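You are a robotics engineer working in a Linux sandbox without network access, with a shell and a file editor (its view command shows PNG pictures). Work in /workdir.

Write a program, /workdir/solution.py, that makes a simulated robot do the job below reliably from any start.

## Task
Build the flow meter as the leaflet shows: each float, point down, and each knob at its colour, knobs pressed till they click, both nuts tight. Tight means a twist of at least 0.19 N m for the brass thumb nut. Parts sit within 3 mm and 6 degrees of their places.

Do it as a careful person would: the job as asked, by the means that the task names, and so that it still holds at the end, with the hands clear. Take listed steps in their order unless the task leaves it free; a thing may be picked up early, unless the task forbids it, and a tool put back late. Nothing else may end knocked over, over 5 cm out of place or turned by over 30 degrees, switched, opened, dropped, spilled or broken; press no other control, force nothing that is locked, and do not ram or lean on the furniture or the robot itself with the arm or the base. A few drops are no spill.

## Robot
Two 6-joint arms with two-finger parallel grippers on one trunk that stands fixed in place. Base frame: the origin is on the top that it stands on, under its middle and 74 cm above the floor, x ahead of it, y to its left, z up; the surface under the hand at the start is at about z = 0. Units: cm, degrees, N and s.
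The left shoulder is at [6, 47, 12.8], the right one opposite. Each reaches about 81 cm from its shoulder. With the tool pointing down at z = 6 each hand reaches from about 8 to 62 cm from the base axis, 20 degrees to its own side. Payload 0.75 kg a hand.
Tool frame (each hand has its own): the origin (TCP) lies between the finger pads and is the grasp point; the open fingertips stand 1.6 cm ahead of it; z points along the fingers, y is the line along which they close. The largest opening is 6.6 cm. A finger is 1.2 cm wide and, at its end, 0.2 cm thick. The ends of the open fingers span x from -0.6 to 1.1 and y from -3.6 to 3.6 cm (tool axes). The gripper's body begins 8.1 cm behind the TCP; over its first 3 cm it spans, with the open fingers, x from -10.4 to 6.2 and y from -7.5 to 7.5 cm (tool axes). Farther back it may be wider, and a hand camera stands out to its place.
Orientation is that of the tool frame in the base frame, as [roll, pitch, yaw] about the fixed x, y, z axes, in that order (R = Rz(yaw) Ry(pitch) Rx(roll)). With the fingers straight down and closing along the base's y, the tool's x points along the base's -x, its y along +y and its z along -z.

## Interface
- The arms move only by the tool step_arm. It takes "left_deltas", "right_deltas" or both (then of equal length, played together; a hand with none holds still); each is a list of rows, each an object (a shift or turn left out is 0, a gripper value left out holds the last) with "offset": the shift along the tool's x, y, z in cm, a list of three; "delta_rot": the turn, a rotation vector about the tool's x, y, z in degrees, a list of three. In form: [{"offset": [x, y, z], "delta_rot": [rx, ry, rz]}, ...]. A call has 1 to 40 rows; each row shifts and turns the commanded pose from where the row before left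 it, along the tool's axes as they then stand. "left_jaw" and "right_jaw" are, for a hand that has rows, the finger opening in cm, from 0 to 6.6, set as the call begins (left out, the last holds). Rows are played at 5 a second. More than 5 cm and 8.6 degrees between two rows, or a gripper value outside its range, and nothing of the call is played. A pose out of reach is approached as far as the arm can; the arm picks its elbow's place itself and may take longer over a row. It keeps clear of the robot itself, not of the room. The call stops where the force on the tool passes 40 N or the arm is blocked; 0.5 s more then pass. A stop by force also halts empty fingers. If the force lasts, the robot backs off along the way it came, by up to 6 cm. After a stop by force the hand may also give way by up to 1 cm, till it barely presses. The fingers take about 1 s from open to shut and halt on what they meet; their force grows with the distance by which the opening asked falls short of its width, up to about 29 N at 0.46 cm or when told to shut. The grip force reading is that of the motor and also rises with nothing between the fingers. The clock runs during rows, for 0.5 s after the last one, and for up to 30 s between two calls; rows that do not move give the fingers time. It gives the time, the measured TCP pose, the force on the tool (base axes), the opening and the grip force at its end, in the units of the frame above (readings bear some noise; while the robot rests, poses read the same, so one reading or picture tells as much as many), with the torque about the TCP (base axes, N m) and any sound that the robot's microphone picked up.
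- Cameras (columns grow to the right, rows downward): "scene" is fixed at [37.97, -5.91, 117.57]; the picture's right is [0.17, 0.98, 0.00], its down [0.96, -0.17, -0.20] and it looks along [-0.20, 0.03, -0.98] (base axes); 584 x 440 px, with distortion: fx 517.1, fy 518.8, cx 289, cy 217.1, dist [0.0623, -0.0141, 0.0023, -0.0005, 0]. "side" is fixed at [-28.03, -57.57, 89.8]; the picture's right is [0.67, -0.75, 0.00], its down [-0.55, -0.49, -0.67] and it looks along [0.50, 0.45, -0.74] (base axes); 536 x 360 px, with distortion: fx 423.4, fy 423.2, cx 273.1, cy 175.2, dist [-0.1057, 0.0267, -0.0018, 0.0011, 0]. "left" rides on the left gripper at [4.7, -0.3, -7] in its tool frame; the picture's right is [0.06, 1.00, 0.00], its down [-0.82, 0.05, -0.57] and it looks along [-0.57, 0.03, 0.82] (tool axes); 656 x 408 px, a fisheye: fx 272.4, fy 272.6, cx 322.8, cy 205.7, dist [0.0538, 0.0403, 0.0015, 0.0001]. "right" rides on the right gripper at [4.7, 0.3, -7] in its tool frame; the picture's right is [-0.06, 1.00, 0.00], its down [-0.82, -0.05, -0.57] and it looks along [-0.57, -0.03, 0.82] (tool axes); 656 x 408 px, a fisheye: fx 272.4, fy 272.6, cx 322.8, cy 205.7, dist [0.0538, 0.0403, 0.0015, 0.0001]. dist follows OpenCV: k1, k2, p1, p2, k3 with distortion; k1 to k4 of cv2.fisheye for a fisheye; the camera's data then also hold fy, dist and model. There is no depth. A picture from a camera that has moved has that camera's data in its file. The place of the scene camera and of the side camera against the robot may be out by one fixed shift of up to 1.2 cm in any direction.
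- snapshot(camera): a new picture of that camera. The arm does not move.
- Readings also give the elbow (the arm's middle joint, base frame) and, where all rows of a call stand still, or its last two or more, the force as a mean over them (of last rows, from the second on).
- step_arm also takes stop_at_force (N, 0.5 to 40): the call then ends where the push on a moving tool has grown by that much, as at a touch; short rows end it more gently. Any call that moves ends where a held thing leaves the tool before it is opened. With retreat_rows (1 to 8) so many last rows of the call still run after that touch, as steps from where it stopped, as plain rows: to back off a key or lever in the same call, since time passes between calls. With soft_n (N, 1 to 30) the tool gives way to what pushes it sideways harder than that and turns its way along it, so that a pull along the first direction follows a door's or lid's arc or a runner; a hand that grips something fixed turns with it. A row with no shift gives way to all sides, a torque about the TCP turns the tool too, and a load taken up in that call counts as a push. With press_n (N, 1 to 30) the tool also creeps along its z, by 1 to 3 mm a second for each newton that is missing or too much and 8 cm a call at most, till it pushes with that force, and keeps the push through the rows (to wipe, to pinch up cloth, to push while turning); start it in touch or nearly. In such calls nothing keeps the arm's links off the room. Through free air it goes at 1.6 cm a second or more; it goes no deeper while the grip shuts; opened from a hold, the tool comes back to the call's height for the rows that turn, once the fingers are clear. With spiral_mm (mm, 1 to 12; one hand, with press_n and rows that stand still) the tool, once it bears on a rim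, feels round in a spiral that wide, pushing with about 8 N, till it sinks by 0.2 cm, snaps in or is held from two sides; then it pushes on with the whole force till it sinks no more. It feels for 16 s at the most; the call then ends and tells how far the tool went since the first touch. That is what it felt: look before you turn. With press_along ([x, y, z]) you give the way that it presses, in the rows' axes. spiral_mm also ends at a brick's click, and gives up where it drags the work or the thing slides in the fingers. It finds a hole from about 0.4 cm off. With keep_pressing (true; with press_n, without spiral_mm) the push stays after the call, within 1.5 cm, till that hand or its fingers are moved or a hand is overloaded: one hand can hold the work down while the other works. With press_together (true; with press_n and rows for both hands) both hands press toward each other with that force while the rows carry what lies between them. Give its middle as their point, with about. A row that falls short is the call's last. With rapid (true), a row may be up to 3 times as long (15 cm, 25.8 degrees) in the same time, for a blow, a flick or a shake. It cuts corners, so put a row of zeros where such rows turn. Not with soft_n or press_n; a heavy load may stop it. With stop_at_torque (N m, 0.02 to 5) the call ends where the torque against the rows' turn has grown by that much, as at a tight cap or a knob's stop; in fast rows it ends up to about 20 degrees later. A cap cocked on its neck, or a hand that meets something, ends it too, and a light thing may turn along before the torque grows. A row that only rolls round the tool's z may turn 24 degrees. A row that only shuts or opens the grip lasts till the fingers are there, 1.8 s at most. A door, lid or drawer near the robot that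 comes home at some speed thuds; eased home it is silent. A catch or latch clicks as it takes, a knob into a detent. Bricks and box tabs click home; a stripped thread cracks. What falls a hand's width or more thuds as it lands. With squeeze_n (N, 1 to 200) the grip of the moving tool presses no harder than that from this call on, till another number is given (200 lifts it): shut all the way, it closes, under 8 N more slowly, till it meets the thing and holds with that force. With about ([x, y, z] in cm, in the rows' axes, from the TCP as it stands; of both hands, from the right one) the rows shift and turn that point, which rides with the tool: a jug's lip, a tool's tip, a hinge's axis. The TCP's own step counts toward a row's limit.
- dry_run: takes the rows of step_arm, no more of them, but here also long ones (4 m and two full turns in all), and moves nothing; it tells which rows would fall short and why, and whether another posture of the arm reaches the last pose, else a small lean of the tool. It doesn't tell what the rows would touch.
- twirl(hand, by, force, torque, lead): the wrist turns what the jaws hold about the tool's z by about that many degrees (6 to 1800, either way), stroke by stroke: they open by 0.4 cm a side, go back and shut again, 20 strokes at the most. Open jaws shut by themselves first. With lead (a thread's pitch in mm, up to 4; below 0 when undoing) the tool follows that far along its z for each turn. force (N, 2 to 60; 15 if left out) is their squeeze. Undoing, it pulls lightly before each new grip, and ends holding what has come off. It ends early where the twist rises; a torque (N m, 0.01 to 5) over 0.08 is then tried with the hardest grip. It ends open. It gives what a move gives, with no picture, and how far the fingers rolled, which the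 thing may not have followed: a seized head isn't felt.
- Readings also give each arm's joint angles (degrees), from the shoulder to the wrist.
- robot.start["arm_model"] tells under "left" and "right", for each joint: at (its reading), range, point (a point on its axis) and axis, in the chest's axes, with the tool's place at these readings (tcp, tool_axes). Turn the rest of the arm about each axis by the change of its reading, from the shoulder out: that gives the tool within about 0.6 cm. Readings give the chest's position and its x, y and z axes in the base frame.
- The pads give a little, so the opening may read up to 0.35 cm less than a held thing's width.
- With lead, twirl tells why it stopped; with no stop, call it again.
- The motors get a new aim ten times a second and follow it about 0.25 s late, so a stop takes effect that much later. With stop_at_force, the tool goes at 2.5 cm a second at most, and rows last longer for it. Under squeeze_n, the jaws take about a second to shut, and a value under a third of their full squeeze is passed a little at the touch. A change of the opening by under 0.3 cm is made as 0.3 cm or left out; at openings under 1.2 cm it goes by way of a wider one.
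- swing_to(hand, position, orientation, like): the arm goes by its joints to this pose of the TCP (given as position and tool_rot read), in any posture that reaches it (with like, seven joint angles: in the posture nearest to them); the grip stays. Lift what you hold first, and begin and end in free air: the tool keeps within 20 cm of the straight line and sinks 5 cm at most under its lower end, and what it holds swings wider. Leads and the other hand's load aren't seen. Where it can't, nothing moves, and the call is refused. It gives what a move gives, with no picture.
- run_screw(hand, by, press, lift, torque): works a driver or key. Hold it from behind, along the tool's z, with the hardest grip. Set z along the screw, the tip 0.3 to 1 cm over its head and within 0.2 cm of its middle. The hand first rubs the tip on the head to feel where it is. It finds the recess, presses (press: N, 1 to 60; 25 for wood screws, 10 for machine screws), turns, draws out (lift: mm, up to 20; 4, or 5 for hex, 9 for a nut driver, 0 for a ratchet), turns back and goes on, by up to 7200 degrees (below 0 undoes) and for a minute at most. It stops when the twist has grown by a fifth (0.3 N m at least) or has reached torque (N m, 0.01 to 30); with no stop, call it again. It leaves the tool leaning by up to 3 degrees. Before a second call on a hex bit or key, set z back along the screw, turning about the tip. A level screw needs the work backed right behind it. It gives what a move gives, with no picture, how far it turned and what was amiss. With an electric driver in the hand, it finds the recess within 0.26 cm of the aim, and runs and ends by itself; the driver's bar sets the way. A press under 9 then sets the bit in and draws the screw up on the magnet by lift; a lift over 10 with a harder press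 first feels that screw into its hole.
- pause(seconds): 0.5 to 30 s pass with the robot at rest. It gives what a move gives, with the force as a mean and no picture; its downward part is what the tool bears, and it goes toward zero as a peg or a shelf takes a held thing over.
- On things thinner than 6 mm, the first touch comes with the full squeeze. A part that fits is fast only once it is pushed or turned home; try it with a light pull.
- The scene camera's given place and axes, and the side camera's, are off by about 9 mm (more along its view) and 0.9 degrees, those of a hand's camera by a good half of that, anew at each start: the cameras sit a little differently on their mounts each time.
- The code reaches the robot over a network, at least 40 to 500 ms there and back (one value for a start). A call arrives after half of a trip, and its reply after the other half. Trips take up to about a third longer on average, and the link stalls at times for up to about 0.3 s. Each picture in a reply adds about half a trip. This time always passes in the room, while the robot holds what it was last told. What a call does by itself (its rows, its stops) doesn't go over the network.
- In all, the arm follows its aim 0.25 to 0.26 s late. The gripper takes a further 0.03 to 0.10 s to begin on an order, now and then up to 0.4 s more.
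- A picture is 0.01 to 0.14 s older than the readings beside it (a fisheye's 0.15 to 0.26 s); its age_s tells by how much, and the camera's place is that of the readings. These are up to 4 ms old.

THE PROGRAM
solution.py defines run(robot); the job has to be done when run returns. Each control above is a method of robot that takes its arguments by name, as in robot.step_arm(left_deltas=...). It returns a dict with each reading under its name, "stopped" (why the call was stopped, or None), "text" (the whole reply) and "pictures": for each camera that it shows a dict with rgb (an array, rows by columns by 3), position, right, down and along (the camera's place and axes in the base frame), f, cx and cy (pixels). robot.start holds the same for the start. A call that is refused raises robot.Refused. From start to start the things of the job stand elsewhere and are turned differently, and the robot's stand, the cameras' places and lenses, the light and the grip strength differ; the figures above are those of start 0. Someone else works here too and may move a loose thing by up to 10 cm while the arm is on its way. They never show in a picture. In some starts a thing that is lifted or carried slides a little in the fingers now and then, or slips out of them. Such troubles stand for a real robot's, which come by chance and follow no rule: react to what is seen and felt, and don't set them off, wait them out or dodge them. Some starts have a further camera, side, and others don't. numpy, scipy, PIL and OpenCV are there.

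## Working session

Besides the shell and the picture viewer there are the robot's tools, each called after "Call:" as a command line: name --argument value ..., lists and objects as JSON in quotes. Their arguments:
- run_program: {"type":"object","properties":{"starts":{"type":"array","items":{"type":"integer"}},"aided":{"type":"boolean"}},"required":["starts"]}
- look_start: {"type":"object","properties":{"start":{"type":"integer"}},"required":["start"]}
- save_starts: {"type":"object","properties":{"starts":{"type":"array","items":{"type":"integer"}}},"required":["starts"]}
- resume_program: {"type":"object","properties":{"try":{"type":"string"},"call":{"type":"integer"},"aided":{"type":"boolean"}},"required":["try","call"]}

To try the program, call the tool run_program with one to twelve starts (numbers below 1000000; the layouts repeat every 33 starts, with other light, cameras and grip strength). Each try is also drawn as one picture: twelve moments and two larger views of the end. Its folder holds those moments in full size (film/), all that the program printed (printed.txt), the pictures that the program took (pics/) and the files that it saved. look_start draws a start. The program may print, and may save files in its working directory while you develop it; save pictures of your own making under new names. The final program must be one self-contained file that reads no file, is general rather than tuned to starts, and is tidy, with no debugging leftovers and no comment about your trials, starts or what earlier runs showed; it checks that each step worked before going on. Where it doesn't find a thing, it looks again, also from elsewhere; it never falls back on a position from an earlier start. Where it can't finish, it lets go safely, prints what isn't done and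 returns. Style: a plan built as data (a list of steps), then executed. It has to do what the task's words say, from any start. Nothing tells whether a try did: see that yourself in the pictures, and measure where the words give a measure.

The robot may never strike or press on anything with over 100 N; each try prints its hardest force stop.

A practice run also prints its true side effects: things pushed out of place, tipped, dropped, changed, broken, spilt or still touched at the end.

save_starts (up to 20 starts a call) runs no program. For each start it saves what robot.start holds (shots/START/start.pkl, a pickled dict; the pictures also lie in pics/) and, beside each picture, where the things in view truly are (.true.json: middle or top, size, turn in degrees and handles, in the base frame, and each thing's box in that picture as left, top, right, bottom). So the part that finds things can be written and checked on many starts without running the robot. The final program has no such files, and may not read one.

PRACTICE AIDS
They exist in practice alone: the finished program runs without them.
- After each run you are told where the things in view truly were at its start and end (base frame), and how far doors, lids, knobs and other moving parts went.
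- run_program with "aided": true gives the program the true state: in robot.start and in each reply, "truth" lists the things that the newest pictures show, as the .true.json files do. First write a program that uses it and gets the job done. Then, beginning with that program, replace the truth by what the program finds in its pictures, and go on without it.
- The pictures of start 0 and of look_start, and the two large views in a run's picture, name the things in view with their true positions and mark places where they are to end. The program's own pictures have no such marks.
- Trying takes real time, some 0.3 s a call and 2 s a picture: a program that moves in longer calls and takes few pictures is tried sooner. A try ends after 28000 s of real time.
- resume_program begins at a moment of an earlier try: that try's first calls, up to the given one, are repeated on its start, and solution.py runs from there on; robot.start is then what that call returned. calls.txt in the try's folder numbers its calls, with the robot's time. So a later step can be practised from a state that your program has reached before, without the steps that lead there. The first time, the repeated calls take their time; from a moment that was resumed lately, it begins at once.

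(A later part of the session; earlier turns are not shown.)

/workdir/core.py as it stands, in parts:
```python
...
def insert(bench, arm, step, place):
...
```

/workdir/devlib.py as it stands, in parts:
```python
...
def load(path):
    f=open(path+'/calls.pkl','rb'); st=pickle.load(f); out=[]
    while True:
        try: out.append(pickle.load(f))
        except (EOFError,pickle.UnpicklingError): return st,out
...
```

Call:
run_program --starts '[226,220,211,206,208,227,201,230,217,221,204,228]' --aided true

```text
start 226: the program ran to its end; ended at 1338 s after 874 calls; force stops 0; side effects: none; picture: runs/036_start226/film.png
truly, at the start (base frame, cm): flow tube middle [35.3, 29.3, 5.1], turned -89.0 degrees; red float middle [41.5, 27.0, 1.1], turned -165.0 degrees; outlet stopper middle [20.3, -39.5, 1.6], turned 151.0 degrees; flow tube middle [35.3, 23.8, 5.1], turned -89.0 degrees; yellow float middle [37.1, 11.1, 1.1], turned -72.0 degrees; outlet stopper middle [16.2, -3.9, 2.3], turned -40.0 degrees; flow tube middle [35.4, 18.3, 5.1], turned -89.0 degrees; blue float middle [24.7, 29.8, 1.1], turned -11.0 degrees; outlet stopper middle [31.1, -12.8, 2.3], turned 16.0 degrees; spacer sleeve middle [36.9, -23.2, 4.9], turned -100.0 degrees; spacer sleeve middle [33.8, -40.5, 4.9], turned -100.0 degrees; backing plate middle [39.1, -32.5, 5.3], turned -100.0 degrees; head bar middle [23.5, -41.4, 0.8], turned -85.0 degrees; red valve knob middle [19.0, 10.1, 0.9], turned -94.0 degrees; yellow valve knob middle [17.2, 29.8, 0.9], turned -74.0 degrees; blue valve knob middle [23.0, 17.6, 0.9], turned -51.0 degrees
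truly, at the end (base frame, cm): flow tube middle [32.0, 0.0, 6.5], turned -120.0 degrees; red float middle [32.0, 4.6, 3.1], turned 162.0 degrees; outlet stopper middle [32.0, -4.6, 12.4], turned -168.0 degrees; flow tube middle [32.0, -4.6, 6.5], turned -105.0 degrees; yellow float middle [32.1, 0.0, 3.1], turned -6.0 degrees; outlet stopper middle [32.0, 4.6, 12.4], turned -25.0 degrees; flow tube middle [32.0, 4.6, 6.5], turned -105.0 degrees; blue float middle [32.0, -4.5, 3.1], turned -26.0 degrees; outlet stopper middle [32.0, 0.1, 12.4], turned 61.0 degrees; spacer sleeve middle [32.0, 8.6, 7.7], turned -78.0 degrees; spacer sleeve middle [32.0, -8.6, 7.7], turned -103.0 degrees; backing plate middle [33.8, 0.1, 7.1], turned -90.0 degrees; head bar middle [32.0, 0.0, 12.7], turned -90.0 degrees; red valve knob middle [27.8, 4.6, 3.8], turned -109.0 degrees; yellow valve knob middle [27.8, 0.0, 3.8], turned -104.0 degrees; blue valve knob middle [27.8, -4.6, 3.8], turned -6.0 degrees

start 220: the program ran to its end; ended at 1376 s after 899 calls; force stops 0; side effects: none; picture: runs/036_start220/film.png
truly, at the start (base frame, cm): flow tube middle [36.9, 32.6, 5.1], turned -89.0 degrees; red float middle [41.8, 25.3, 1.1], turned 127.0 degrees; outlet stopper middle [27.7, -35.9, 2.3], turned 0.0 degrees; flow tube middle [36.9, 27.1, 5.1], turned -89.0 degrees; yellow float middle [33.9, 13.6, 1.1], turned -92.0 degrees; outlet stopper middle [17.1, -23.6, 2.3], turned 7.0 degrees; flow tube middle [37.0, 21.6, 5.1], turned -89.0 degrees; blue float middle [31.1, 32.6, 2.6], turned -89.0 degrees; outlet stopper middle [15.5, -36.5, 2.3], turned -178.0 degrees; spacer sleeve middle [37.0, -16.5, 4.9], turned -86.0 degrees; spacer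 sleeve middle [38.2, -34.1, 4.9], turned -86.0 degrees; backing plate middle [41.4, -25.1, 5.3], turned -86.0 degrees; head bar middle [25.2, -22.5, 0.8], turned -89.0 degrees; red valve knob middle [22.8, 11.9, 0.9], turned -45.0 degrees; yellow valve knob middle [16.3, 26.3, 0.9], turned 144.0 degrees; blue valve knob middle [20.8, 23.8, 0.9], turned 94.0 degrees
truly, at the end (base frame, cm): flow tube middle [32.0, 0.0, 6.5], turned -120.0 degrees; red float middle [31.9, 4.6, 3.1], turned 101.0 degrees; outlet stopper middle [32.0, 4.6, 12.4], turned 30.0 degrees; flow tube middle [32.0, 4.6, 6.5], turned -120.0 degrees; yellow float middle [32.1, 0.1, 3.1], turned 176.0 degrees; outlet stopper middle [32.0, 0.0, 12.4], turned 6.0 degrees; flow tube middle [32.0, -4.6, 6.5], turned -106.0 degrees; blue float middle [32.0, -4.6, 3.1], turned -144.0 degrees; outlet stopper middle [32.0, -4.6, 12.4], turned -133.0 degrees; spacer sleeve middle [32.0, -8.6, 7.7], turned -53.0 degrees; spacer sleeve middle [32.0, 8.6, 7.7], turned -53.0 degrees; backing plate middle [33.8, 0.1, 7.1], turned -90.0 degrees; head bar middle [32.0, 0.0, 12.7], turned -90.0 degrees; red valve knob middle [27.8, 4.6, 3.8], turned -76.0 degrees; yellow valve knob middle [27.8, 0.0, 3.8], turned 113.0 degrees; blue valve knob middle [27.8, -4.6, 3.8], turned 79.0 degrees

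start 211: the program ran to its end; ended at 1409 s after 898 calls; force stops 0; side effects: none; picture: runs/036_start211/film.png
truly, at the start (base frame, cm): flow tube middle [32.0, 38.5, 5.1], turned -86.0 degrees; red float middle [26.7, 32.6, 2.6], turned -86.0 degrees; outlet stopper middle [37.0, -2.4, 2.3], turned -35.0 degrees; flow tube middle [32.4, 33.0, 5.1], turned -86.0 degrees; yellow float middle [27.1, 27.1, 2.6], turned -86.0 degrees; outlet stopper middle [15.5, -8.2, 2.3], turned -16.0 degrees; flow tube middle [32.8, 27.5, 5.1], turned -86.0 degrees; blue float middle [20.8, 46.3, 1.1], turned 131.0 degrees; outlet stopper middle [6.1, -22.1, 2.3], turned 13.0 degrees; spacer sleeve middle [28.5, -10.4, 4.9], turned -77.0 degrees; spacer sleeve middle [32.4, -27.5, 4.9], turned -77.0 degrees; backing plate middle [34.2, -18.1, 5.3], turned -77.0 degrees; head bar middle [1.8, -16.9, 0.8], turned 34.0 degrees; red valve knob middle [3.5, 25.6, 0.9], turned 34.0 degrees; yellow valve knob middle [16.9, 27.9, 0.9], turned -6.0 degrees; blue valve knob middle [10.3, 36.5, 0.9], turned -30.0 degrees
truly, at the end (base frame, cm): flow tube middle [27.0, 0.4, 6.5], turned -118.0 degrees; outlet stopper middle [27.0, 5.0, 12.4], turned -34.0 degrees; flow tube middle [27.0, 9.6, 6.5], turned -120.0 degrees; outlet stopper middle [27.0, 9.6, 12.4], turned -1.0 degrees; flow tube middle [27.0, 5.0, 6.5], turned -105.0 degrees; outlet stopper middle [27.0, 0.4, 12.4], turned -17.0 degrees; spacer sleeve middle [27.0, 13.6, 7.7], turned -84.0 degrees; spacer sleeve middle [27.0, -3.6, 7.7], turned -52.0 degrees; backing plate middle [28.8, 5.1, 7.1], turned -90.0 degrees; head bar middle [27.0, 5.0, 12.7], turned 90.0 degrees; red valve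 knob middle [22.8, 9.6, 3.8], turned 33.0 degrees; yellow valve knob middle [22.8, 5.0, 3.8], turned -35.0 degrees; blue valve knob middle [22.8, 0.4, 3.8], turned -104.0 degrees; brass thumb nut middle [27.0, -3.6, 14.2], turned -148.0 degrees; brass thumb nut middle [27.0, 13.6, 14.2], turned 52.0 degrees; flow tube holder middle [29.3, 32.9, 1.1], turned -86.0 degrees

start 206: the program ran to its end; ended at 1604 s after 1038 calls; force stops 0; side effects: none; picture: runs/036_start206/film.png
truly, at the start (base frame, cm): flow tube middle [24.9, 30.5, 5.1], turned -86.0 degrees; red float middle [19.5, 24.6, 2.6], turned -86.0 degrees; outlet stopper middle [7.2, -12.9, 2.3], turned 20.0 degrees; flow tube middle [25.3, 25.1, 5.1], turned -86.0 degrees; yellow float middle [15.9, 11.6, 1.7], turned -171.0 degrees; outlet stopper middle [30.7, -9.9, 2.3], turned 56.0 degrees; flow tube middle [25.7, 19.6, 5.1], turned -86.0 degrees; blue float middle [16.3, 32.2, 1.1], turned 43.0 degrees; outlet stopper middle [22.3, -42.8, 2.3], turned -174.0 degrees; spacer sleeve middle [25.2, -17.4, 4.9], turned -82.0 degrees; spacer sleeve middle [27.6, -34.8, 4.9], turned -82.0 degrees; backing plate middle [30.1, -25.6, 5.3], turned -82.0 degrees; head bar middle [6.6, -28.5, 0.8], turned 103.0 degrees; red valve knob middle [4.8, 15.3, 0.9], turned -156.0 degrees; yellow valve knob middle [0.1, 25.7, 0.9], turned -151.0 degrees; blue valve knob middle [10.0, 28.1, 0.9], turned -164.0 degrees
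truly, at the end (base frame, cm): flow tube middle [22.0, 4.6, 6.5], turned -120.0 degrees; red float middle [22.0, 4.6, 3.1], turned -53.0 degrees; outlet stopper middle [22.0, 4.6, 12.4], turned 6.0 degrees; flow tube middle [22.0, -4.6, 6.5], turned -105.0 degrees; yellow float middle [22.1, 0.1, 3.1], turned -55.0 degrees; outlet stopper middle [22.0, 0.0, 12.4], turned 68.0 degrees; flow tube middle [22.0, 0.0, 6.5], turned -105.0 degrees; blue float middle [22.0, -4.6, 3.1], turned 33.0 degrees; spacer sleeve middle [22.0, 8.6, 7.7], turned -59.0 degrees; spacer sleeve middle [22.0, -8.6, 7.7], turned -54.0 degrees; backing plate middle [23.8, 0.0, 7.1], turned -90.0 degrees; head bar middle [22.0, 0.0, 12.7], turned 90.0 degrees; red valve knob middle [17.8, 4.6, 3.8], turned -155.0 degrees; yellow valve knob middle [17.8, 0.0, 3.8], turned -136.0 degrees; blue valve knob middle [17.8, -4.6, 3.8], turned 120.0 degrees; brass thumb nut middle [22.0, -8.6, 14.2], turned 61.0 degrees
blue knob: the blue knob does not come to rest on its seat

start 208: the program ran to its end; ended at 1538 s after 970 calls; force stops 0; side effects: none; picture: runs/036_start208/film.png
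truly, at the start (base frame, cm): flow tube middle [36.1, 45.7, 5.1], turned -97.0 degrees; red float middle [29.6, 40.9, 2.6], turned -97.0 degrees; outlet stopper middle [33.5, 12.2, 2.3], turned -50.0 degrees; flow tube middle [35.4, 40.2, 5.1], turned -97.0 degrees; yellow float middle [19.1, 26.1, 1.1], turned -70.0 degrees; outlet stopper middle [22.7, -33.0, 2.3], turned 175.0 degrees; flow tube middle [34.7, 34.7, 5.1], turned -97.0 degrees; blue float middle [30.3, 46.4, 2.6], turned -97.0 degrees; outlet stopper middle [18.7, -23.9, 2.3], turned -180.0 degrees; spacer sleeve middle [36.2, 0.7, 4.9], turned -101.0 degrees; spacer sleeve middle [32.7, -16.6, 4.9], turned -101.0 degrees; backing plate middle [38.2, -8.7, 5.3], turned -101.0 degrees; head bar middle [15.1, -12.9, 0.8], turned 21.0 degrees; red valve knob middle [10.5, 23.4, 0.9], turned -151.0 degrees; yellow valve knob middle [20.5, 48.8, 0.9], turned -3.0 degrees; blue valve knob middle [25.3, 28.5, 0.9], turned 165.0 degrees
truly, at the end (base frame, cm): flow tube middle [27.0, 15.0, 6.5], turned -150.0 degrees; outlet stopper middle [27.0, 19.6, 12.4], turned -110.0 degrees; flow tube middle [27.0, 10.4, 6.5], turned -150.0 degrees; yellow float middle [27.1, 15.0, 3.1], turned -51.0 degrees; outlet stopper middle [27.0, 10.4, 12.4], turned -108.0 degrees; flow tube middle [27.0, 19.6, 6.5], turned -135.0 degrees; outlet stopper middle [27.0, 15.0, 12.4], turned -74.0 degrees; spacer sleeve middle [27.0, 23.6, 7.7], turned -90.0 degrees; spacer sleeve middle [27.0, 6.4, 7.7], turned -82.0 degrees; backing plate middle [28.8, 15.1, 7.1], turned 90.0 degrees; head bar middle [27.0, 15.0, 12.7], turned 90.0 degrees; red valve knob middle [22.8, 19.6, 3.8], turned -166.0 degrees; yellow valve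 knob middle [22.8, 15.0, 3.8], turned -148.0 degrees; blue valve knob middle [22.8, 10.4, 3.8], turned -53.0 degrees; brass thumb nut middle [27.0, 23.6, 14.2], turned 70.0 degrees; brass thumb nut middle [27.0, 6.4, 14.2], turned 40.0 degrees
yellow float: the yellow float is not where it was

start 227: the program ran to its end; ended at 1321 s after 868 calls; force stops 0; side effects: none; picture: runs/036_start227/film.png
truly, at the start (base frame, cm): flow tube middle [41.0, 46.5, 5.1], turned -85.0 degrees; red float middle [26.6, 43.6, 1.1], turned -147.0 degrees; outlet stopper middle [21.7, 19.0, 2.3], turned 9.0 degrees; flow tube middle [41.5, 41.0, 5.1], turned -85.0 degrees; yellow float middle [24.4, 36.3, 1.1], turned 62.0 degrees; outlet stopper middle [14.0, -0.9, 1.1], turned 2.0 degrees; flow tube middle [42.0, 35.5, 5.1], turned -85.0 degrees; blue float middle [25.8, 54.1, 1.1], turned -162.0 degrees; outlet stopper middle [32.5, 1.2, 2.3], turned 40.0 degrees; spacer sleeve middle [38.3, -7.1, 4.9], turned -88.0 degrees; spacer sleeve middle [38.8, -24.7, 4.9], turned -88.0 degrees; backing plate middle [42.3, -15.8, 5.3], turned -88.0 degrees; head bar middle [13.9, -10.1, 0.8], turned 1.0 degrees; red valve knob middle [4.0, 31.3, 0.9], turned -99.0 degrees; yellow valve knob middle [29.4, 49.9, 0.9], turned 20.0 degrees; blue valve knob middle [20.9, 34.2, 0.9], turned -137.0 degrees
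truly, at the end (base frame, cm): flow tube middle [32.0, 15.0, 6.5], turned -135.0 degrees; red float middle [32.0, 19.6, 3.1], turned -155.0 degrees; outlet stopper middle [32.0, 19.6, 12.4], turned 23.0 degrees; flow tube middle [32.0, 19.6, 6.5], turned -120.0 degrees; yellow float middle [32.0, 15.1, 3.1], turned 90.0 degrees; outlet stopper middle [32.0, 10.4, 12.4], turned -123.0 degrees; flow tube middle [32.0, 10.4, 6.5], turned -135.0 degrees; blue float middle [32.0, 10.4, 3.1], turned 159.0 degrees; outlet stopper middle [32.0, 15.0, 12.4], turned 85.0 degrees; spacer sleeve middle [32.0, 23.6, 7.7], turned -69.0 degrees; spacer sleeve middle [32.0, 6.4, 7.7], turned -10.0 degrees; backing plate middle [33.8, 15.0, 7.1], turned -90.0 degrees; head bar middle [32.0, 15.0, 12.7], turned -90.0 degrees; red valve knob middle [27.8, 19.6, 3.8], turned -100.0 degrees; yellow valve knob middle [27.8, 15.0, 3.8], turned -11.0 degrees; blue valve knob middle [27.8, 10.4, 3.8], turned -121.0 degrees
sleeve: the sleeve is held awkwardly

start 201: the program ran to its end; ended at 1702 s after 1000 calls; force stops 0; side effects: none; picture: runs/036_start201/film.png
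truly, at the start (base frame, cm): flow tube middle [40.8, 34.9, 5.1], turned -76.0 degrees; red float middle [26.4, 25.4, 1.1], turned -14.0 degrees; outlet stopper middle [18.6, -40.6, 1.1], turned 156.0 degrees; flow tube middle [42.2, 29.6, 5.1], turned -76.0 degrees; yellow float middle [30.6, 16.2, 1.1], turned -141.0 degrees; outlet stopper middle [32.0, -51.0, 2.3], turned -32.0 degrees; flow tube middle [43.6, 24.3, 5.1], turned -76.0 degrees; blue float middle [26.3, 33.8, 1.1], turned -157.0 degrees; outlet stopper middle [19.7, -11.1, 2.3], turned 77.0 degrees; spacer sleeve middle [36.9, -18.8, 4.9], turned -101.0 degrees; spacer sleeve middle [33.4, -36.1, 4.9], turned -101.0 degrees; backing plate middle [38.8, -28.2, 5.3], turned -101.0 degrees; head bar middle [7.6, -22.6, 0.8], turned -58.0 degrees; red valve knob middle [15.3, 4.9, 0.9], turned 4.0 degrees; yellow valve knob middle [1.7, 20.6, 0.9], turned -93.0 degrees; blue valve knob middle [24.2, 14.3, 0.9], turned 134.0 degrees
truly, at the end (base frame, cm): flow tube middle [32.0, 0.0, 6.5], turned -120.0 degrees; red float middle [32.1, 4.6, 3.1], turned -60.0 degrees; outlet stopper middle [32.0, -4.6, 12.4], turned 63.0 degrees; flow tube middle [32.0, -4.6, 6.5], turned -105.0 degrees; yellow float middle [31.9, 0.1, 3.1], turned -171.0 degrees; outlet stopper middle [32.0, 0.0, 12.4], turned 43.0 degrees; flow tube middle [32.0, 4.6, 6.5], turned -105.0 degrees; blue float middle [32.0, -4.7, 3.1], turned 166.0 degrees; outlet stopper middle [32.0, 4.6, 12.4], turned 91.0 degrees; spacer sleeve middle [32.0, -8.6, 7.7], turned -99.0 degrees; spacer sleeve middle [32.0, 8.6, 7.7], turned -54.0 degrees; backing plate middle [33.8, 0.0, 7.1], turned -90.0 degrees; head bar middle [32.0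, 0.0, 12.7], turned -90.0 degrees; red valve knob middle [27.8, 4.6, 3.8], turned -10.0 degrees; yellow valve knob middle [27.8, 0.0, 3.8], turned -77.0 degrees; blue valve knob middle [27.8, -4.6, 3.8], turned 134.0 degrees

start 230: the program ran to its end; ended at 1374 s after 940 calls; force stops 0; side effects: none; picture: runs/036_start230/film.png
truly, at the start (base frame, cm): flow tube middle [41.2, 37.0, 5.1], turned -91.0 degrees; red float middle [26.3, 36.0, 1.1], turned -77.0 degrees; outlet stopper middle [16.8, 4.6, 2.3], turned 24.0 degrees; flow tube middle [41.1, 31.5, 5.1], turned -91.0 degrees; yellow float middle [30.7, 26.2, 1.1], turned 96.0 degrees; outlet stopper middle [45.0, -6.8, 2.3], turned 61.0 degrees; flow tube middle [40.9, 26.0, 5.1], turned -91.0 degrees; blue float middle [25.5, 45.8, 1.1], turned -176.0 degrees; outlet stopper middle [23.4, -20.4, 2.3], turned 127.0 degrees; spacer sleeve middle [36.6, -9.3, 4.9], turned -91.0 degrees; spacer sleeve middle [36.3, -26.9, 4.9], turned -91.0 degrees; backing plate middle [40.3, -18.1, 5.3], turned -91.0 degrees; head bar middle [13.2, -27.2, 0.8], turned -8.0 degrees; red valve knob middle [17.7, 22.2, 0.9], turned -70.0 degrees; yellow valve knob middle [21.5, 27.9, 0.9], turned 169.0 degrees; blue valve knob middle [27.0, 27.9, 0.9], turned 111.0 degrees
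truly, at the end (base frame, cm): flow tube middle [32.0, 10.0, 6.5], turned -135.0 degrees; red float middle [32.1, 14.6, 3.1], turned -86.0 degrees; outlet stopper middle [32.0, 14.6, 12.4], turned 53.0 degrees; flow tube middle [32.0, 5.4, 6.5], turned -135.0 degrees; yellow float middle [32.0, 10.1, 3.1], turned 113.0 degrees; outlet stopper middle [32.0, 5.4, 12.4], turned -16.0 degrees; flow tube middle [32.0, 14.6, 6.5], turned -119.0 degrees; blue float middle [32.0, 5.5, 3.1], turned 180.0 degrees; outlet stopper middle [32.0, 10.0, 12.4], turned 112.0 degrees; spacer sleeve middle [32.0, 18.6, 7.7], turned -68.0 degrees; spacer sleeve middle [32.0, 1.4, 7.7], turned -53.0 degrees; backing plate middle [33.8, 10.1, 7.1], turned -90.0 degrees; head bar middle [32.0, 10.0, 12.7], turned 90.0 degrees; red valve knob middle [27.8, 14.6, 3.8], turned -101.0 degrees; yellow valve knob middle [27.8, 10.0, 3.8], turned -177.0 degrees; blue valve knob middle [27.8, 5.4, 3.8], turned -29.0 degrees

start 217: the program ran to its end; ended at 1786 s after 1053 calls; force stops 0; side effects: none; picture: runs/036_start217/film.png
truly, at the start (base frame, cm): flow tube middle [37.9, 44.0, 5.1], turned -95.0 degrees; red float middle [40.2, 34.7, 1.1], turned -133.0 degrees; outlet stopper middle [2.5, -17.0, 2.3], turned 106.0 degrees; flow tube middle [37.4, 38.5, 5.1], turned -95.0 degrees; yellow float middle [39.2, 22.9, 1.1], turned -73.0 degrees; outlet stopper middle [15.6, -8.1, 2.3], turned -88.0 degrees; flow tube middle [36.9, 33.1, 5.1], turned -95.0 degrees; blue float middle [32.1, 44.5, 2.6], turned -95.0 degrees; outlet stopper middle [41.7, -0.7, 1.1], turned 140.0 degrees; spacer sleeve middle [34.5, -7.1, 4.9], turned -76.0 degrees;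 spacer sleeve middle [38.7, -24.2, 4.9], turned -76.0 degrees; backing plate middle [40.3, -14.7, 5.3], turned -76.0 degrees; head bar middle [3.1, -21.8, 0.8], turned 46.0 degrees; red valve knob middle [32.4, 26.8, 0.9], turned 175.0 degrees; yellow valve knob middle [18.5, 42.8, 0.9], turned -118.0 degrees; blue valve knob middle [18.5, 18.4, 0.9], turned 52.0 degrees
truly, at the end (base frame, cm): flow tube middle [32.0, 14.6, 6.5], turned -150.0 degrees; outlet stopper middle [32.0, 10.0, 12.4], turned 33.0 degrees; flow tube middle [32.0, 5.4, 6.5], turned -135.0 degrees; outlet stopper middle [32.0, 14.6, 12.4], turned -57.0 degrees; flow tube middle [32.0, 10.0, 6.5], turned -138.0 degrees; outlet stopper middle [32.0, 5.4, 12.4], turned -19.0 degrees; spacer sleeve middle [32.0, 18.6, 7.7], turned -66.0 degrees; spacer sleeve middle [32.0, 1.4, 7.7], turned -56.0 degrees; backing plate middle [33.8, 10.1, 7.1], turned -90.0 degrees; head bar middle [32.0, 10.0, 12.7], turned -90.0 degrees; red valve knob middle [27.8, 14.6, 3.8], turned 130.0 degrees; yellow valve knob middle [27.8, 10.0, 3.8], turned 168.0 degrees; blue valve knob middle [27.8, 5.4, 3.8], turned 37.0 degrees; brass thumb nut middle [32.0, 1.4, 14.2], turned -149.0 degrees; brass thumb nut middle [32.0, 18.6, 14.2], turned -140.0 degrees; flow tube holder middle [34.3, 38.9, 1.1], turned -94.0 degrees
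head bar: the right arm stopped: stopped in row 8 (right hand): the held thing left the tool; the commanded pose is now the measured one
nut: the nut is not where it was

start 221: the program ran to its end; ended at 1498 s after 975 calls; force stops 0; side effects: none; picture: runs/036_start221/film.png
truly, at the start (base frame, cm): flow tube middle [39.8, 22.2, 5.1], turned -97.0 degrees; red float middle [24.1, 14.2, 1.1], turned 57.0 degrees; outlet stopper middle [46.5, -34.5, 2.3], turned 7.0 degrees; flow tube middle [39.1, 16.8, 5.1], turned -97.0 degrees; yellow float middle [24.6, 10.2, 1.1], turned -67.0 degrees; outlet stopper middle [40.2, -55.0, 2.3], turned 75.0 degrees; flow tube middle [38.4, 11.3, 5.1], turned -97.0 degrees; blue float middle [26.4, 27.0, 1.1], turned 91.0 degrees; outlet stopper middle [42.6, -40.1, 2.3], turned -28.0 degrees; spacer sleeve middle [34.0, -28.2, 4.9], turned -89.0 degrees; spacer sleeve middle [34.3, -45.8, 4.9], turned -89.0 degrees; backing plate middle [38.0, -37.0, 5.3], turned -89.0 degrees; head bar middle [9.1, -20.6, 0.8], turned 116.0 degrees; red valve knob middle [7.5, 2.7, 0.9], turned 55.0 degrees; yellow valve knob middle [31.7, 29.4, 0.9], turned 156.0 degrees; blue valve knob middle [18.8, 9.6, 0.9], turned 138.0 degrees
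truly, at the end (base frame, cm): flow tube middle [32.0, -5.4, 6.5], turned -120.0 degrees; red float middle [32.1, -5.4, 3.1], turned 93.0 degrees; outlet stopper middle [32.0, -10.0, 12.4], turned 52.0 degrees; flow tube middle [32.0, -14.6, 6.5], turned -135.0 degrees; yellow float middle [31.9, -9.9, 3.1], turned -60.0 degrees; outlet stopper middle [32.0, -5.4, 12.4], turned 150.0 degrees; flow tube middle [32.0, -10.0, 6.5], turned -105.0 degrees; blue float middle [32.1, -14.6, 3.1], turned 163.0 degrees; spacer sleeve middle [32.0, -18.6, 7.7], turned -70.0 degrees; spacer sleeve middle [32.0, -1.4, 7.7], turned -32.0 degrees; backing plate middle [33.8, -9.9, 7.1], turned -90.0 degrees; head bar middle [32.0, -10.0, 12.7], turned 90.0 degrees; red valve knob middle [27.8, -5.4, 3.8], turned 146.0 degrees; yellow valve knob middle [27.8, -10.0, 3.8], turned 112.0 degrees; blue valve knob middle [27.8, -14.6, 3.8], turned 156.0 degrees; brass thumb nut middle [32.0, -18.6, 14.2], turned -53.0 degrees
head bar: the right arm stopped: stopped in row 5 (right hand): the held thing left the tool; the commanded pose is now the measured one

start 204: the program ran to its end; ended at 1345 s after 893 calls; force stops 0; side effects: none; picture: runs/036_start204/film.png
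truly, at the start (base frame, cm): flow tube middle [38.8, 29.4, 5.1], turned -76.0 degrees; red float middle [24.1, 17.2, 1.1], turned -36.0 degrees; outlet stopper middle [10.9, -2.4, 2.3], turned 40.0 degrees; flow tube middle [40.1, 24.1, 5.1], turned -76.0 degrees; yellow float middle [28.4, 10.2, 1.1], turned 81.0 degrees; outlet stopper middle [26.7, -42.0, 2.3], turned -170.0 degrees; flow tube middle [41.4, 18.7, 5.1], turned -76.0 degrees; blue float middle [27.9, 32.1, 1.1], turned -33.0 degrees; outlet stopper middle [27.2, -47.7, 2.3], turned -128.0 degrees; spacer sleeve middle [41.3, -23.0, 4.9], turned -108.0 degrees; spacer sleeve middle [35.9, -39.8, 4.9], turned -108.0 degrees; backing plate middle [42.2, -32.5, 5.3], turned -108.0 degrees; head bar middle [15.0, -13.4, 0.8], turned -75.0 degrees; red valve knob middle [17.5, 12.3, 0.9], turned 127.0 degrees; yellow valve knob middle [18.8, 16.7, 0.9], turned -99.0 degrees; blue valve knob middle [10.7, 17.0, 0.9], turned 41.0 degrees
truly, at the end (base frame, cm): flow tube middle [32.0, -5.0, 6.5], turned -105.0 degrees; red float middle [32.0, -0.4, 3.1], turned -1.0 degrees; outlet stopper middle [32.0, -9.6, 12.4], turned -20.0 degrees; flow tube middle [32.0, -0.4, 6.5], turned -105.0 degrees; yellow float middle [32.1, -5.0, 3.1], turned 49.0 degrees; outlet stopper middle [32.0, -0.3, 12.4], turned -126.0 degrees; flow tube middle [32.0, -9.6, 6.5], turned -105.0 degrees; blue float middle [32.0, -9.6, 3.1], turned -62.0 degrees; outlet stopper middle [32.0, -5.0, 12.4], turned -69.0 degrees; spacer sleeve middle [32.0, -13.6, 7.7], turned -90.0 degrees; spacer sleeve middle [32.0, 3.6, 7.7], turned -55.0 degrees; backing plate middle [33.8, -5.0, 7.1], turned -90.0 degrees; head bar middle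 [32.0, -5.0, 12.7], turned -90.0 degrees; red valve knob middle [27.8, -0.4, 3.8], turned 111.0 degrees; yellow valve knob middle [27.8, -5.0, 3.8], turned -128.0 degrees; blue valve knob middle [27.8, -9.6, 3.8], turned 41.0 degrees

start 228: the program ran to its end; ended at 1518 s after 959 calls; force stops 0; side effects: none; picture: runs/036_start228/film.png
truly, at the start (base frame, cm): flow tube middle [36.4, 27.4, 5.1], turned -67.0 degrees; red float middle [24.5, 24.8, 1.1], turned 133.0 degrees; outlet stopper middle [39.5, 4.0, 2.3], turned 116.0 degrees; flow tube middle [38.6, 22.3, 5.1], turned -67.0 degrees; yellow float middle [31.8, 15.5, 1.1], turned 85.0 degrees; outlet stopper middle [22.4, 1.1, 2.3], turned -142.0 degrees; flow tube middle [40.7, 17.2, 5.1], turned -67.0 degrees; blue float middle [26.7, 34.3, 1.1], turned -152.0 degrees; outlet stopper middle [12.8, -23.0, 0.9], turned 102.0 degrees; spacer sleeve middle [38.8, -16.6, 4.9], turned -108.0 degrees; spacer sleeve middle [33.4, -33.4, 4.9], turned -108.0 degrees; backing plate middle [39.7, -26.2, 5.3], turned -108.0 degrees; head bar middle [4.0, -25.9, 0.8], turned 106.0 degrees; red valve knob middle [9.0, 14.7, 0.9], turned -162.0 degrees; yellow valve knob middle [8.7, 20.5, 0.9], turned 2.0 degrees; blue valve knob middle [17.9, 30.3, 0.9], turned -18.0 degrees
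truly, at the end (base frame, cm): flow tube middle [32.0, -4.6, 6.5], turned -90.0 degrees; red float middle [32.0, 4.7, 3.1], turned 102.0 degrees; outlet stopper middle [32.0, 0.1, 12.4], turned 25.0 degrees; flow tube middle [32.0, 4.6, 6.5], turned -90.0 degrees; yellow float middle [31.9, 0.1, 3.1], turned -70.0 degrees; outlet stopper middle [32.0, 4.6, 12.4], turned -113.0 degrees; flow tube middle [32.0, 0.0, 6.5], turned -91.0 degrees; blue float middle [32.0, -4.6, 3.1], turned -169.0 degrees; outlet stopper middle [32.0, -4.6, 12.4], turned 85.0 degrees; spacer sleeve middle [32.0, -8.6, 7.7], turned -98.0 degrees; spacer sleeve middle [32.0, 8.6, 7.7], turned -77.0 degrees; backing plate middle [33.8, 0.1, 7.1], turned -90.0 degrees; head bar middle [32.0, 0.0, 12.7], turned 90.0 degrees; red valve knob middle [27.8, 4.6, 3.8], turned -163.0 degrees; yellow valve knob middle [27.8, 0.0, 3.8], turned -13.0 degrees; blue valve knob middle [27.8, -4.6, 3.8], turned -33.0 degrees
```

```bash
cd /workdir; ls runs/036_start226; cat devlib.py; for r in runs/036_*; do echo == $r; grep -c "nudge room" $r/log.txt; grep -E "TROUBLE|lean [0-9.]+/" $r/log.txt | cut -c1-200; done
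```

```text
calls.pkl
calls.txt
film
film.png
log.txt
pics
printed.txt
solution.py
state_1144.3.pkl
state_1322.2.pkl
state_226.5.pkl
state_301.3.pkl
state_353.8.pkl
state_404.5.pkl
state_456.9.pkl
state_497.6.pkl
state_547.7.pkl
state_591.0.pkl
state_632.1.pkl
state_671.0.pkl
state_709.4.pkl
state_744.9.pkl
state_778.0.pkl
state_825.1.pkl
state_864.2.pkl
state_914.8.pkl
state_965.7.pkl
"""dev only: records all robot calls so that a run can be looked into afterwards"""
import pickle, traceback, sys, time, numpy as np
class Recorder:
    def __init__(s,robot):
        s._r=robot; s.start=robot.start; s.Refused=robot.Refused; s.n=0; s._f=open('calls.pkl','wb'); pickle.dump(robot.start,s._f); s.last=robot.start; s.base=0; s.truth=robot.start.get('truth')
    def __getattr__(s,name):
        def call(**kw):
            s.n+=1
            try: r=getattr(s._r,name)(**kw)
            except s.Refused as e: pickle.dump((name,kw,str(e)),s._f); s._f.flush(); raise
            pickle.dump((name,kw,r),s._f); s._f.flush(); s.last=r if 'time_s' in r else s.last; s.truth=r.get('truth'); return r
        return call
    def __reduce__(s): return (type(None),())
def load(path):
    f=open(path+'/calls.pkl','rb'); st=pickle.load(f); out=[]
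    while True:
        try: out.append(pickle.load(f))
        except (EOFError,pickle.UnpicklingError): return st,out
class Replay:
    class Refused(Exception): pass
    class End(BaseException): pass
    def __init__(s,path,stop=None): s.start,s.calls=load(path); s.n=0; s.stop=stop or len(s.calls); s.last=s.start
    def __getattr__(s,name):
        def call(**kw):
            if s.n>=s.stop: raise s.End()
            nm,k,r=s.calls[s.n]; s.n+=1
            if nm!=name: raise s.End(f'diverged at {s.n}: {name} for {nm}')
            if isinstance(r,str): raise s.Refused(r)
            s.last=r; return r
        return call
    def __reduce__(s): return (type(None),())
def guarded(f,*a):
    try: return f(*a)
    except Exception:
        t=traceback.format_exc(); open('error.txt','w').write(t); print('CRASH',' | '.join(l.strip() for l in t.splitlines()[-7:] if not set(l.strip())<=set('^~ ')))
def save_state(bench,extra=None):
    import core
    r=bench.robot; n=r.n+getattr(r,'base',0); t=r.last['time_s']
    names={id(v):v.name for v in shapes_of(core)}
    class P(pickle.Pickler):
        def persistent_id(s,o): return names.get(id(o))
    with open('state_%.1f.pkl'%t,'wb') as f: P(f).dump((bench,extra,n))
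    print('[state call %d t %.0f]'%(n,t))
def shapes_of(core):
    L=[v for v in vars(core).values() if isinstance(v,core.Shape)]
    return L+list(core.KNOBS.values())+list(core.FLOATS.values())
def read_state(path,robot=None):
    import core
    names={v.name:v for v in shapes_of(core)}
    class U(pickle.Unpickler):
        def persistent_load(s,k): return names[k]
    bench,extra,n=U(open(path,'rb')).load(); bench.robot=robot
    for a in bench.arms: a.robot=robot
    if robot is not None: robot.base=n
    return bench,extra
def resume_state(robot):
    import glob,os,re
    t=robot.start['time_s']
    if t<1: return None
    k=re.search(r'start(\d+)',os.getcwd()).group(1); best=None
    for f in sorted(glob.glob('/workdir/runs/*_start%s/state_*.pkl'%k)):
        if abs(float(f.split('state_')[1][:-4])-t)<1.5:
            b,e=read_state(f,robot); d=max(np.abs(np.array(robot.start[a.side+'_position'])-a.reading[:3,3]).max() for a in b.arms)
            if best is None or d<=best[0]: best=(d,f)
    print('resumed',best); b,e=read_state(best[1],robot)
    for a in b.arms: a.read(robot.start)
    return b,e

def dev_run(G,robot):
    """runs the program of globals G with a recorder, a log file with the truth beside estimates, and saved states"""
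    import types,os,re,glob
    rec=Recorder(robot); f=open('log.txt','w'); B=[]; t0=time.time(); ns=types.SimpleNamespace(**G)
    def log(text,part=None,where=None):
        if part is not None and B and B[0].meter is not None:
            m=B[0].meter.pose[:3,3]; off=m-np.array([round((m[0]-2)/5)*5+2,round(m[1]/5)*5,0]); c=G['apply'](where,part.shape.middle)-off*[1,1,0]
            w=part.shape.name.split(); T=[t for t in rec.truth or [] if all(x in t['name'] for x in w) and 'holder' not in t['name']]
            if T:
                t=min(T,key=lambda t:np.linalg.norm(c-t['centre'])); text+=' | err %s tilt %.0f/%s'%(np.round(c-t['centre'],2),G['tilt_of'](where),t.get('tilt'))
        f.write('%4d %5.0f %s\n'%(rec.n+rec.base,rec.last['time_s'],text)); f.flush()
    G['log']=log
    names={v.name:v for v in shapes_of(ns)}; ids={id(v):k for k,v in names.items()}
    class P(pickle.Pickler):
        def persistent_id(s,o): return ids.get(id(o))
        def reducer_override(s,o):
            if isinstance(o,type) and G.get(o.__name__) is o: return (_cls,(o.__name__,))
            return NotImplemented
    class U(pickle.Unpickler):
        def persistent_load(s,k): return names[k]
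    _G.update(G)
    def carry_out(bench,step):
        k=[i for i,s in enumerate(G['PLAN']) if s is step][0]
        with open('state_%.1f.pkl'%rec.last['time_s'],'wb') as g: P(g).dump((bench,k,rec.n+rec.base))
        log('STEP %d real %.0f'%(k,time.time()-t0)); G['_carry_out'](bench,step)
    G['carry_out']=carry_out
    init=G['Bench'].__init__
    def init2(s,r): init(s,r); B.append(s)
    G['Bench'].__init__=init2
    def go():
        if robot.start['time_s']<1: return G['_run'](rec)
        k=re.search(r'start(\d+)',os.getcwd()).group(1); best=None
        for p in sorted(glob.glob('/workdir/runs/*_start%s/state_*.pkl'%k)):
            if abs(float(p.split('state_')[1][:-4])-robot.start['time_s'])<4:
                try: b,e,n=U(open(p,'rb')).load()
                except Exception: continue
                d=max(np.abs(np.array(robot.start[a.side+'_position'])-a.reading[:3,3]).max() for a in b.arms)
                if best is None or d<=best[0]: best=(d,p,b,e,n)
        d,p,b,e,rec.base=best; print('resumed',round(d,2),p[-30:]); b.robot=rec; B.append(b)
        for a in b.arms: a.robot=rec; a.read(robot.start)
        if 'dev_main' in G: return G['dev_main'](b,e)
        for step in G['PLAN'][e:G.get('LAST',99)]: carry_out(b,step)
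        G["withdraw"](b)
    guarded(go); log('END real %.0f'%(time.time()-t0))
_G={}
def _cls(name): return _G[name]
def load_state(path):
    import core; _G.update(vars(core)); names={v.name:v for v in shapes_of(core)}
    class U(pickle.Unpickler):
        def persistent_load(s,k): return names[k]
    return U(open(path,'rb')).load()
== runs/036_start201
0
 997  1691   lean 0.90/41 [-0.    0.08 -0.   -0.03 -0.11  0.12] | err [-0.08  0.08  0.01] tilt 0/0
== runs/036_start204
0
 890  1335   lean 0.91/43 [ 0.03  0.08  0.    0.06  0.14 -0.12] | err [-0.02  0.08  0.02] tilt 0/0
== runs/036_start206
0
 281   507 TROUBLE blue knob: the blue knob does not come to rest on its seat
1034  1593   lean 0.87/44 [ 0.01  0.01  0.04  0.1  -0.13  0.14] | err [-0.08  0.01  0.07] tilt 0/0
== runs/036_start208
1
 383   595 TROUBLE yellow float: the yellow float is not where it was
 959  1512   lean 0.84/51 [0.   0.02 0.03 0.18 3.56 0.14] | err [-0.08 -0.08  0.03] tilt 4/4
 967  1528   lean 0.87/45 [-0.02  0.02 -0.02 -0.33  1.03 -0.1 ] | err [-0.01 -0.04 -0.02] tilt 1/0
== runs/036_start211
0
 895  1399   lean 0.70/28 [-0.01  0.    0.   -0.06 -0.28 -0.03] | err [-0.1  -0.08  0.01] tilt 0/0
== runs/036_start217
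0
 596  1007 TROUBLE head bar: the right arm stopped: stopped in row 8 (right hand): the held thing left the tool; the commanded pose is now the measured one
 852  1442 TROUBLE nut: the nut is not where it was
1050  1775   lean 0.83/40 [-0.    0.01 -0.01 -0.08  0.11  0.03] | err [-0.06 -0.07  0.02] tilt 0/0
== runs/036_start220
0
 896  1365   lean 0.87/40 [ 0.01  0.06 -0.01  0.03  0.21  0.02] | err [-0.04 -0.06  0.02] tilt 0/0
== runs/036_start221
0
 631   966 TROUBLE head bar: the right arm stopped: stopped in row 5 (right hand): the held thing left the tool; the commanded pose is now the measured one
 972  1488   lean 0.86/42 [ 0.01  0.07 -0.01  0.03  0.07 -0.  ] | err [-0.05 -0.04  0.01] tilt 0/0
== runs/036_start226
0
 871  1328   lean 0.84/51 [ 0.01  0.07  0.04 -0.04 -0.08 -0.05] | err [-0.07 -0.04  0.06] tilt 0/0
== runs/036_start227
0
 251   415 TROUBLE sleeve: the sleeve is held awkwardly
 865  1311   lean 0.89/42 [ 0.    0.02 -0.   -0.06 -0.03  0.09] | err [-0.07  0.01  0.02] tilt 0/0
== runs/036_start228
0
 956  1507   lean 0.80/37 [-0.02 -0.01  0.01  0.1  -0.37 -0.14] | err [-0.12 -0.12  0.02] tilt 0/0
== runs/036_start230
0
 937  1364   lean 0.86/43 [ 0.    0.01  0.04  0.05 -0.48  0.08] | err [-0.11 -0.13  0.07] tilt 0/0
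```

```bash
cd /workdir && cat > tmp/judge.py <<'EOF'
import sys,glob,pickle,numpy as np
sys.path.insert(0,'/workdir')
import devlib
for r in sorted(glob.glob('runs/%s_*'%sys.argv[1])):
    st,calls=devlib.load(r)
    last={}
    for i,(n,k,rep) in enumerate(calls):
        if isinstance(rep,dict) and rep.get('truth'):
            for t in rep['truth']:
                if any(w in t['name'] for w in ('nut','float')):
                    key=t['name'] if 'float' in t['name'] else (t['name'],round(t['centre'][1]) if t['centre'][2]>13 else None)
                    last[key]=(i,t)
    print(r)
    for k,(i,t) in last.items():
        if isinstance(k,tuple) and k[1] is None: continue
        print('   ',i,t['name'],t['centre'],{a:b for a,b in t.items() if a not in('name','centre','box','size','handles')})
EOF
python3 tmp/judge.py 036 2>&1 | cut -c1-200 | head -100
```

```text
runs/036_start201
    999 red float [32.1, 4.6, 3.1] {'yaw': -60.0, 'tilt': 0, 'foot_top_z': [2.0, 4.2]}
    999 yellow float [31.9, 0.1, 3.1] {'yaw': -171.0, 'tilt': 0, 'foot_top_z': [2.0, 4.2]}
    713 blue float [32.0, -4.7, 3.1] {'yaw': 166.0, 'tilt': 0, 'foot_top_z': [2.0, 4.2]}
    999 brass thumb nut [32.0, -8.6, 14.2] {'yaw': 173.0, 'tilt': 0, 'foot_top_z': [13.5, 14.9]}
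runs/036_start204
    892 red float [32.0, -0.4, 3.1] {'yaw': -1.0, 'tilt': 0, 'foot_top_z': [2.0, 4.2]}
    892 yellow float [32.1, -5.0, 3.1] {'yaw': 49.0, 'tilt': 0, 'foot_top_z': [2.0, 4.2]}
    892 blue float [32.0, -9.6, 3.1] {'yaw': -62.0, 'tilt': 0, 'foot_top_z': [2.0, 4.2]}
runs/036_start206
    1037 red float [22.0, 4.6, 3.1] {'yaw': -53.0, 'tilt': 0, 'foot_top_z': [2.0, 4.2]}
    1037 yellow float [22.1, 0.1, 3.1] {'yaw': -55.0, 'tilt': 0, 'foot_top_z': [2.0, 4.2]}
    1037 blue float [22.0, -4.6, 3.1] {'yaw': 33.0, 'tilt': 0, 'foot_top_z': [2.0, 4.2]}
runs/036_start208
    969 red float [27.0, 19.6, 3.1] {'yaw': -113.0, 'tilt': 0, 'foot_top_z': [2.0, 4.2]}
    969 yellow float [27.1, 15.0, 3.1] {'yaw': -51.0, 'tilt': 0, 'foot_top_z': [2.0, 4.2]}
    969 blue float [27.0, 10.5, 3.1] {'yaw': -145.0, 'tilt': 0, 'foot_top_z': [2.0, 4.2]}
runs/036_start211
    897 red float [27.0, 9.6, 3.1] {'yaw': -98.0, 'tilt': 0, 'foot_top_z': [2.0, 4.2]}
    897 yellow float [26.9, 5.0, 3.1] {'yaw': -89.0, 'tilt': 0, 'foot_top_z': [2.0, 4.2]}
    897 blue float [27.0, 0.4, 3.1] {'yaw': 119.0, 'tilt': 0, 'foot_top_z': [2.0, 4.2]}
runs/036_start217
    1052 red float [32.0, 14.6, 3.1] {'yaw': 9.0, 'tilt': 0, 'foot_top_z': [2.0, 4.2]}
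    914 yellow float [32.0, 10.0, 3.1] {'yaw': -83.0, 'tilt': 0, 'foot_top_z': [2.0, 4.2]}
    1052 blue float [32.1, 5.4, 3.1] {'yaw': -112.0, 'tilt': 0, 'foot_top_z': [2.0, 4.2]}
    1052 brass thumb nut [32.0, 1.4, 14.2] {'yaw': -149.0, 'tilt': 0, 'foot_top_z': [13.5, 14.9]}
runs/036_start220
    898 red float [31.9, 4.6, 3.1] {'yaw': 101.0, 'tilt': 0, 'foot_top_z': [2.0, 4.2]}
    898 yellow float [32.1, 0.1, 3.1] {'yaw': 176.0, 'tilt': 0, 'foot_top_z': [2.0, 4.2]}
    898 blue float [32.0, -4.6, 3.1] {'yaw': -144.0, 'tilt': 0, 'foot_top_z': [2.0, 4.2]}
runs/036_start221
    974 red float [32.1, -5.4, 3.1] {'yaw': 93.0, 'tilt': 0, 'foot_top_z': [2.0, 4.2]}
    974 yellow float [31.9, -9.9, 3.1] {'yaw': -60.0, 'tilt': 0, 'foot_top_z': [2.0, 4.2]}
    974 blue float [32.1, -14.6, 3.1] {'yaw': 163.0, 'tilt': 0, 'foot_top_z': [2.0, 4.2]}
runs/036_start226
    873 red float [32.0, 4.6, 3.1] {'yaw': 162.0, 'tilt': 0, 'foot_top_z': [2.0, 4.2]}
    873 yellow float [32.1, 0.0, 3.1] {'yaw': -6.0, 'tilt': 0, 'foot_top_z': [2.0, 4.2]}
    873 blue float [32.0, -4.5, 3.1] {'yaw': -26.0, 'tilt': 0, 'foot_top_z': [2.0, 4.2]}
runs/036_start227
    867 red float [32.0, 19.6, 3.1] {'yaw': -155.0, 'tilt': 0, 'foot_top_z': [2.0, 4.2]}
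    867 yellow float [32.0, 15.1, 3.1] {'yaw': 90.0, 'tilt': 0, 'foot_top_z': [2.0, 4.2]}
    867 blue float [32.0, 10.4, 3.1] {'yaw': 159.0, 'tilt': 0, 'foot_top_z': [2.0, 4.2]}
runs/036_start228
    958 red float [32.0, 4.7, 3.1] {'yaw': 102.0, 'tilt': 0, 'foot_top_z': [2.0, 4.2]}
    958 yellow float [31.9, 0.1, 3.1] {'yaw': -70.0, 'tilt': 0, 'foot_top_z': [2.0, 4.2]}
    958 blue float [32.0, -4.6, 3.1] {'yaw': -169.0, 'tilt': 0, 'foot_top_z': [2.0, 4.2]}
runs/036_start230
    939 red float [32.1, 14.6, 3.1] {'yaw': -86.0, 'tilt': 0, 'foot_top_z': [2.0, 4.2]}
    939 yellow float [32.0, 10.1, 3.1] {'yaw': 113.0, 'tilt': 0, 'foot_top_z': [2.0, 4.2]}
    939 blue float [32.0, 5.5, 3.1] {'yaw': 180.0, 'tilt': 0, 'foot_top_z': [2.0, 4.2]}
```

```bash
cd /workdir && for r in runs/036_*; do echo == $r; awk '/STEP 17/{if(l)print l} /STEP 18/{print l} /stroke/{l=$0}' $r/log.txt | sed 's/np.float64//g' | sed -E 's/\[\(.*\)\] \[/[/' | cut -c1-200; done
```

```text
== runs/036_start201
 866  1481   stroke -120 [0.07, 0.06, 0.09, 0.04, 0.1] [0.13 0.18 0.17 0.14 0.08 0.12 0.17 0.16 0.12 0.13 0.17 0.29 0.3  0.24] [0.07 0.06 0.69]
 991  1682   stroke -125 [0.05, 0.07, 0.08, 0.08, 0.07, 0.1] [ 0.12  0.17  0.23  0.15  0.12 -0.03  0.14  0.16  0.23  0.1   0.3   0.12  0.24  0.27] [-0.1  -0.04  0.54]
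== runs/036_start204
 762  1154   stroke -120 [0.06, 0.03, 0.08, 0.06, 0.1, 0.1] [0.15 0.27 0.21 0.19 0.1  0.06 0.1  0.16 0.16 0.21 0.08 0.14 0.25 0.27] [0.19 0.32 0.89]
 884  1327   stroke -115 [0.12, 0.09, 0.07, 0.1, 0.07] [0.2  0.23 0.28 0.26 0.19 0.16 0.04 0.13 0.21 0.12 0.01 0.1  0.23 0.24] [-0.29  0.12  0.69]
== runs/036_start206
 910  1401   stroke -115 [0.09, 0.09, 0.07, 0.11, 0.1, 0.06] [0.08 0.08 0.19 0.22 0.16 0.18 0.11 0.06 0.14 0.2  0.14 0.05 0.1  0.25] [0.03 0.01 0.69]
1026  1573   stroke 115 [0.08, 0.09, 0.1, 0.07, 0.07] [ 0.03 -0.03 -0.04 -0.02  0.15  0.23  0.17  0.28  0.24  0.19  0.15  0.12  0.15  0.24] [-0.21  0.02  0.47]
== runs/036_start208
 846  1332   stroke -95 [0.08, 0.08, 0.08, 0.1, 0.09, 0.09] [0.23 0.23 0.15 0.23 0.18 0.18 0.32 0.23 0.23 0.14 0.11 0.22 0.28 0.29] [0.21 0.22 0.61]
 952  1496   stroke -115 [0.09, 0.07, 0.03, 0.07, 0.08, 0.08] [0.07 0.17 0.13 0.09 0.21 0.26 0.32 0.11 0.13 0.23 0.12 0.14 0.19 0.31] [-0.05  0.    0.61]
== runs/036_start211
 767  1198   stroke 120 [0.12, 0.08, 0.08, 0.09, 0.07] [ 0.01 -0.04 -0.03  0.09  0.16  0.23  0.29  0.27  0.19  0.16  0.16  0.09  0.22  0.27] [0.13 0.04 0.52]
 887  1376   stroke -126 [0.12, 0.09, 0.06, 0.06, 0.07] [0.16 0.18 0.23 0.2  0.16 0.09 0.05 0.18 0.22 0.24 0.08 0.19 0.28 0.26] [-0.17 -0.01  0.8 ]
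== runs/036_start217
 837  1419   stroke -126 [0.09, 0.09, 0.05, 0.09, 0.13] [ 0.12  0.15  0.22  0.17  0.14 -0.04  0.17  0.19  0.26  0.03  0.16  0.17  0.25  0.25] [0.11 0.15 0.67]
1044  1766   stroke 135 [0.09, 0.06, 0.09, 0.09, 0.1] [ 0.02  0.01  0.02 -0.04  0.01 -0.01  0.03  0.24  0.25  0.17  0.18  0.12  0.21  0.35] [0.49 0.33 0.62]
== runs/036_start220
 777  1182   stroke 100 [0.08, 0.06, 0.07, 0.11, 0.09] [ 0.03  0.   -0.01 -0.01  0.    0.01 -0.01  0.1   0.15  0.14  0.23  0.27  0.28  0.3 ] [0.05 0.09 0.66]
 889  1350   stroke 105 [0.11, 0.04, 0.13, 0.07, 0.1] [ 0.02  0.03  0.04 -0.03 -0.03 -0.04  0.09  0.11  0.12  0.2   0.23  0.28  0.31  0.26] [-0.17 -0.06  0.56]
== runs/036_start221
 865  1320   stroke -95 [0.09, 0.1, 0.06, 0.11, 0.08, 0.11] [0.05 0.17 0.19 0.23 0.32 0.08 0.22 0.26 0.21 0.18 0.09 0.   0.18 0.26] [-0.4   0.08  0.68]
 965  1471   stroke 120 [0.14, 0.11, 0.08, 0.07, 0.07, 0.07] [ 0.01 -0.02 -0.02  0.08  0.19  0.21  0.28  0.3   0.22 -0.02  0.1   0.14  0.09  0.37] [-0.35  0.41  0.8 ]
== runs/036_start226
 740  1142   stroke -120 [0.12, 0.05, 0.09, 0.08] [0.01 0.06 0.15 0.21 0.17 0.06 0.15 0.2  0.36 0.42 0.03 0.11 0.23 0.25] [0.1  0.17 0.73]
 865  1320   stroke -95 [0.08, 0.07, 0.08, 0.09, 0.06] [0.05 0.16 0.2  0.11 0.3  0.14 0.22 0.25 0.22 0.18 0.15 0.05 0.18 0.26] [-0.53  0.24  0.63]
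== runs/036_start227
 745  1125   stroke -120 [0.06, 0.11, 0.04, 0.05, 0.11] [0.17 0.21 0.22 0.28 0.28 0.18 0.11 0.1  0.12 0.21 0.14 0.03 0.12 0.28] [0.05 0.11 0.56]
 859  1302   stroke 95 [0.1, 0.05, 0.09, 0.06, 0.04] [ 0.01 -0.03  0.01 -0.02 -0.04 -0.02 -0.02 -0.08  0.11  0.16  0.21  0.28  0.28  0.26] [0.14 0.19 0.73]
== runs/036_start228
 815  1288   stroke -115 [0.12, 0.1, 0.08, 0.1, 0.08] [0.17 0.25 0.22 0.2  0.14 0.04 0.12 0.17 0.21 0.08 0.07 0.16 0.25 0.28] [0.23 0.32 0.56]
 948  1485   stroke -120 [0.07, 0.04, 0.07, 0.08, 0.08] [0.21 0.15 0.28 0.26 0.22 0.2  0.14 0.15 0.16 0.19 0.11 0.07 0.15 0.25] [-0.45  0.11  0.56]
== runs/036_start230
 793  1152   stroke -90 [0.08, 0.09, 0.11, 0.1, 0.07] [0.05 0.09 0.21 0.26 0.08 0.12 0.22 0.27 0.23 0.06 0.1  0.18 0.06 0.33] [0.08 0.12 0.57]
 930  1349   stroke -90 [0.1, 0.09, 0.08, 0.07, 0.07] [0.16 0.2  0.29 0.37 0.08 0.09 0.18 0.22 0.17 0.1  0.09 0.07 0.2  0.29] [0.32 0.58 0.84]
```

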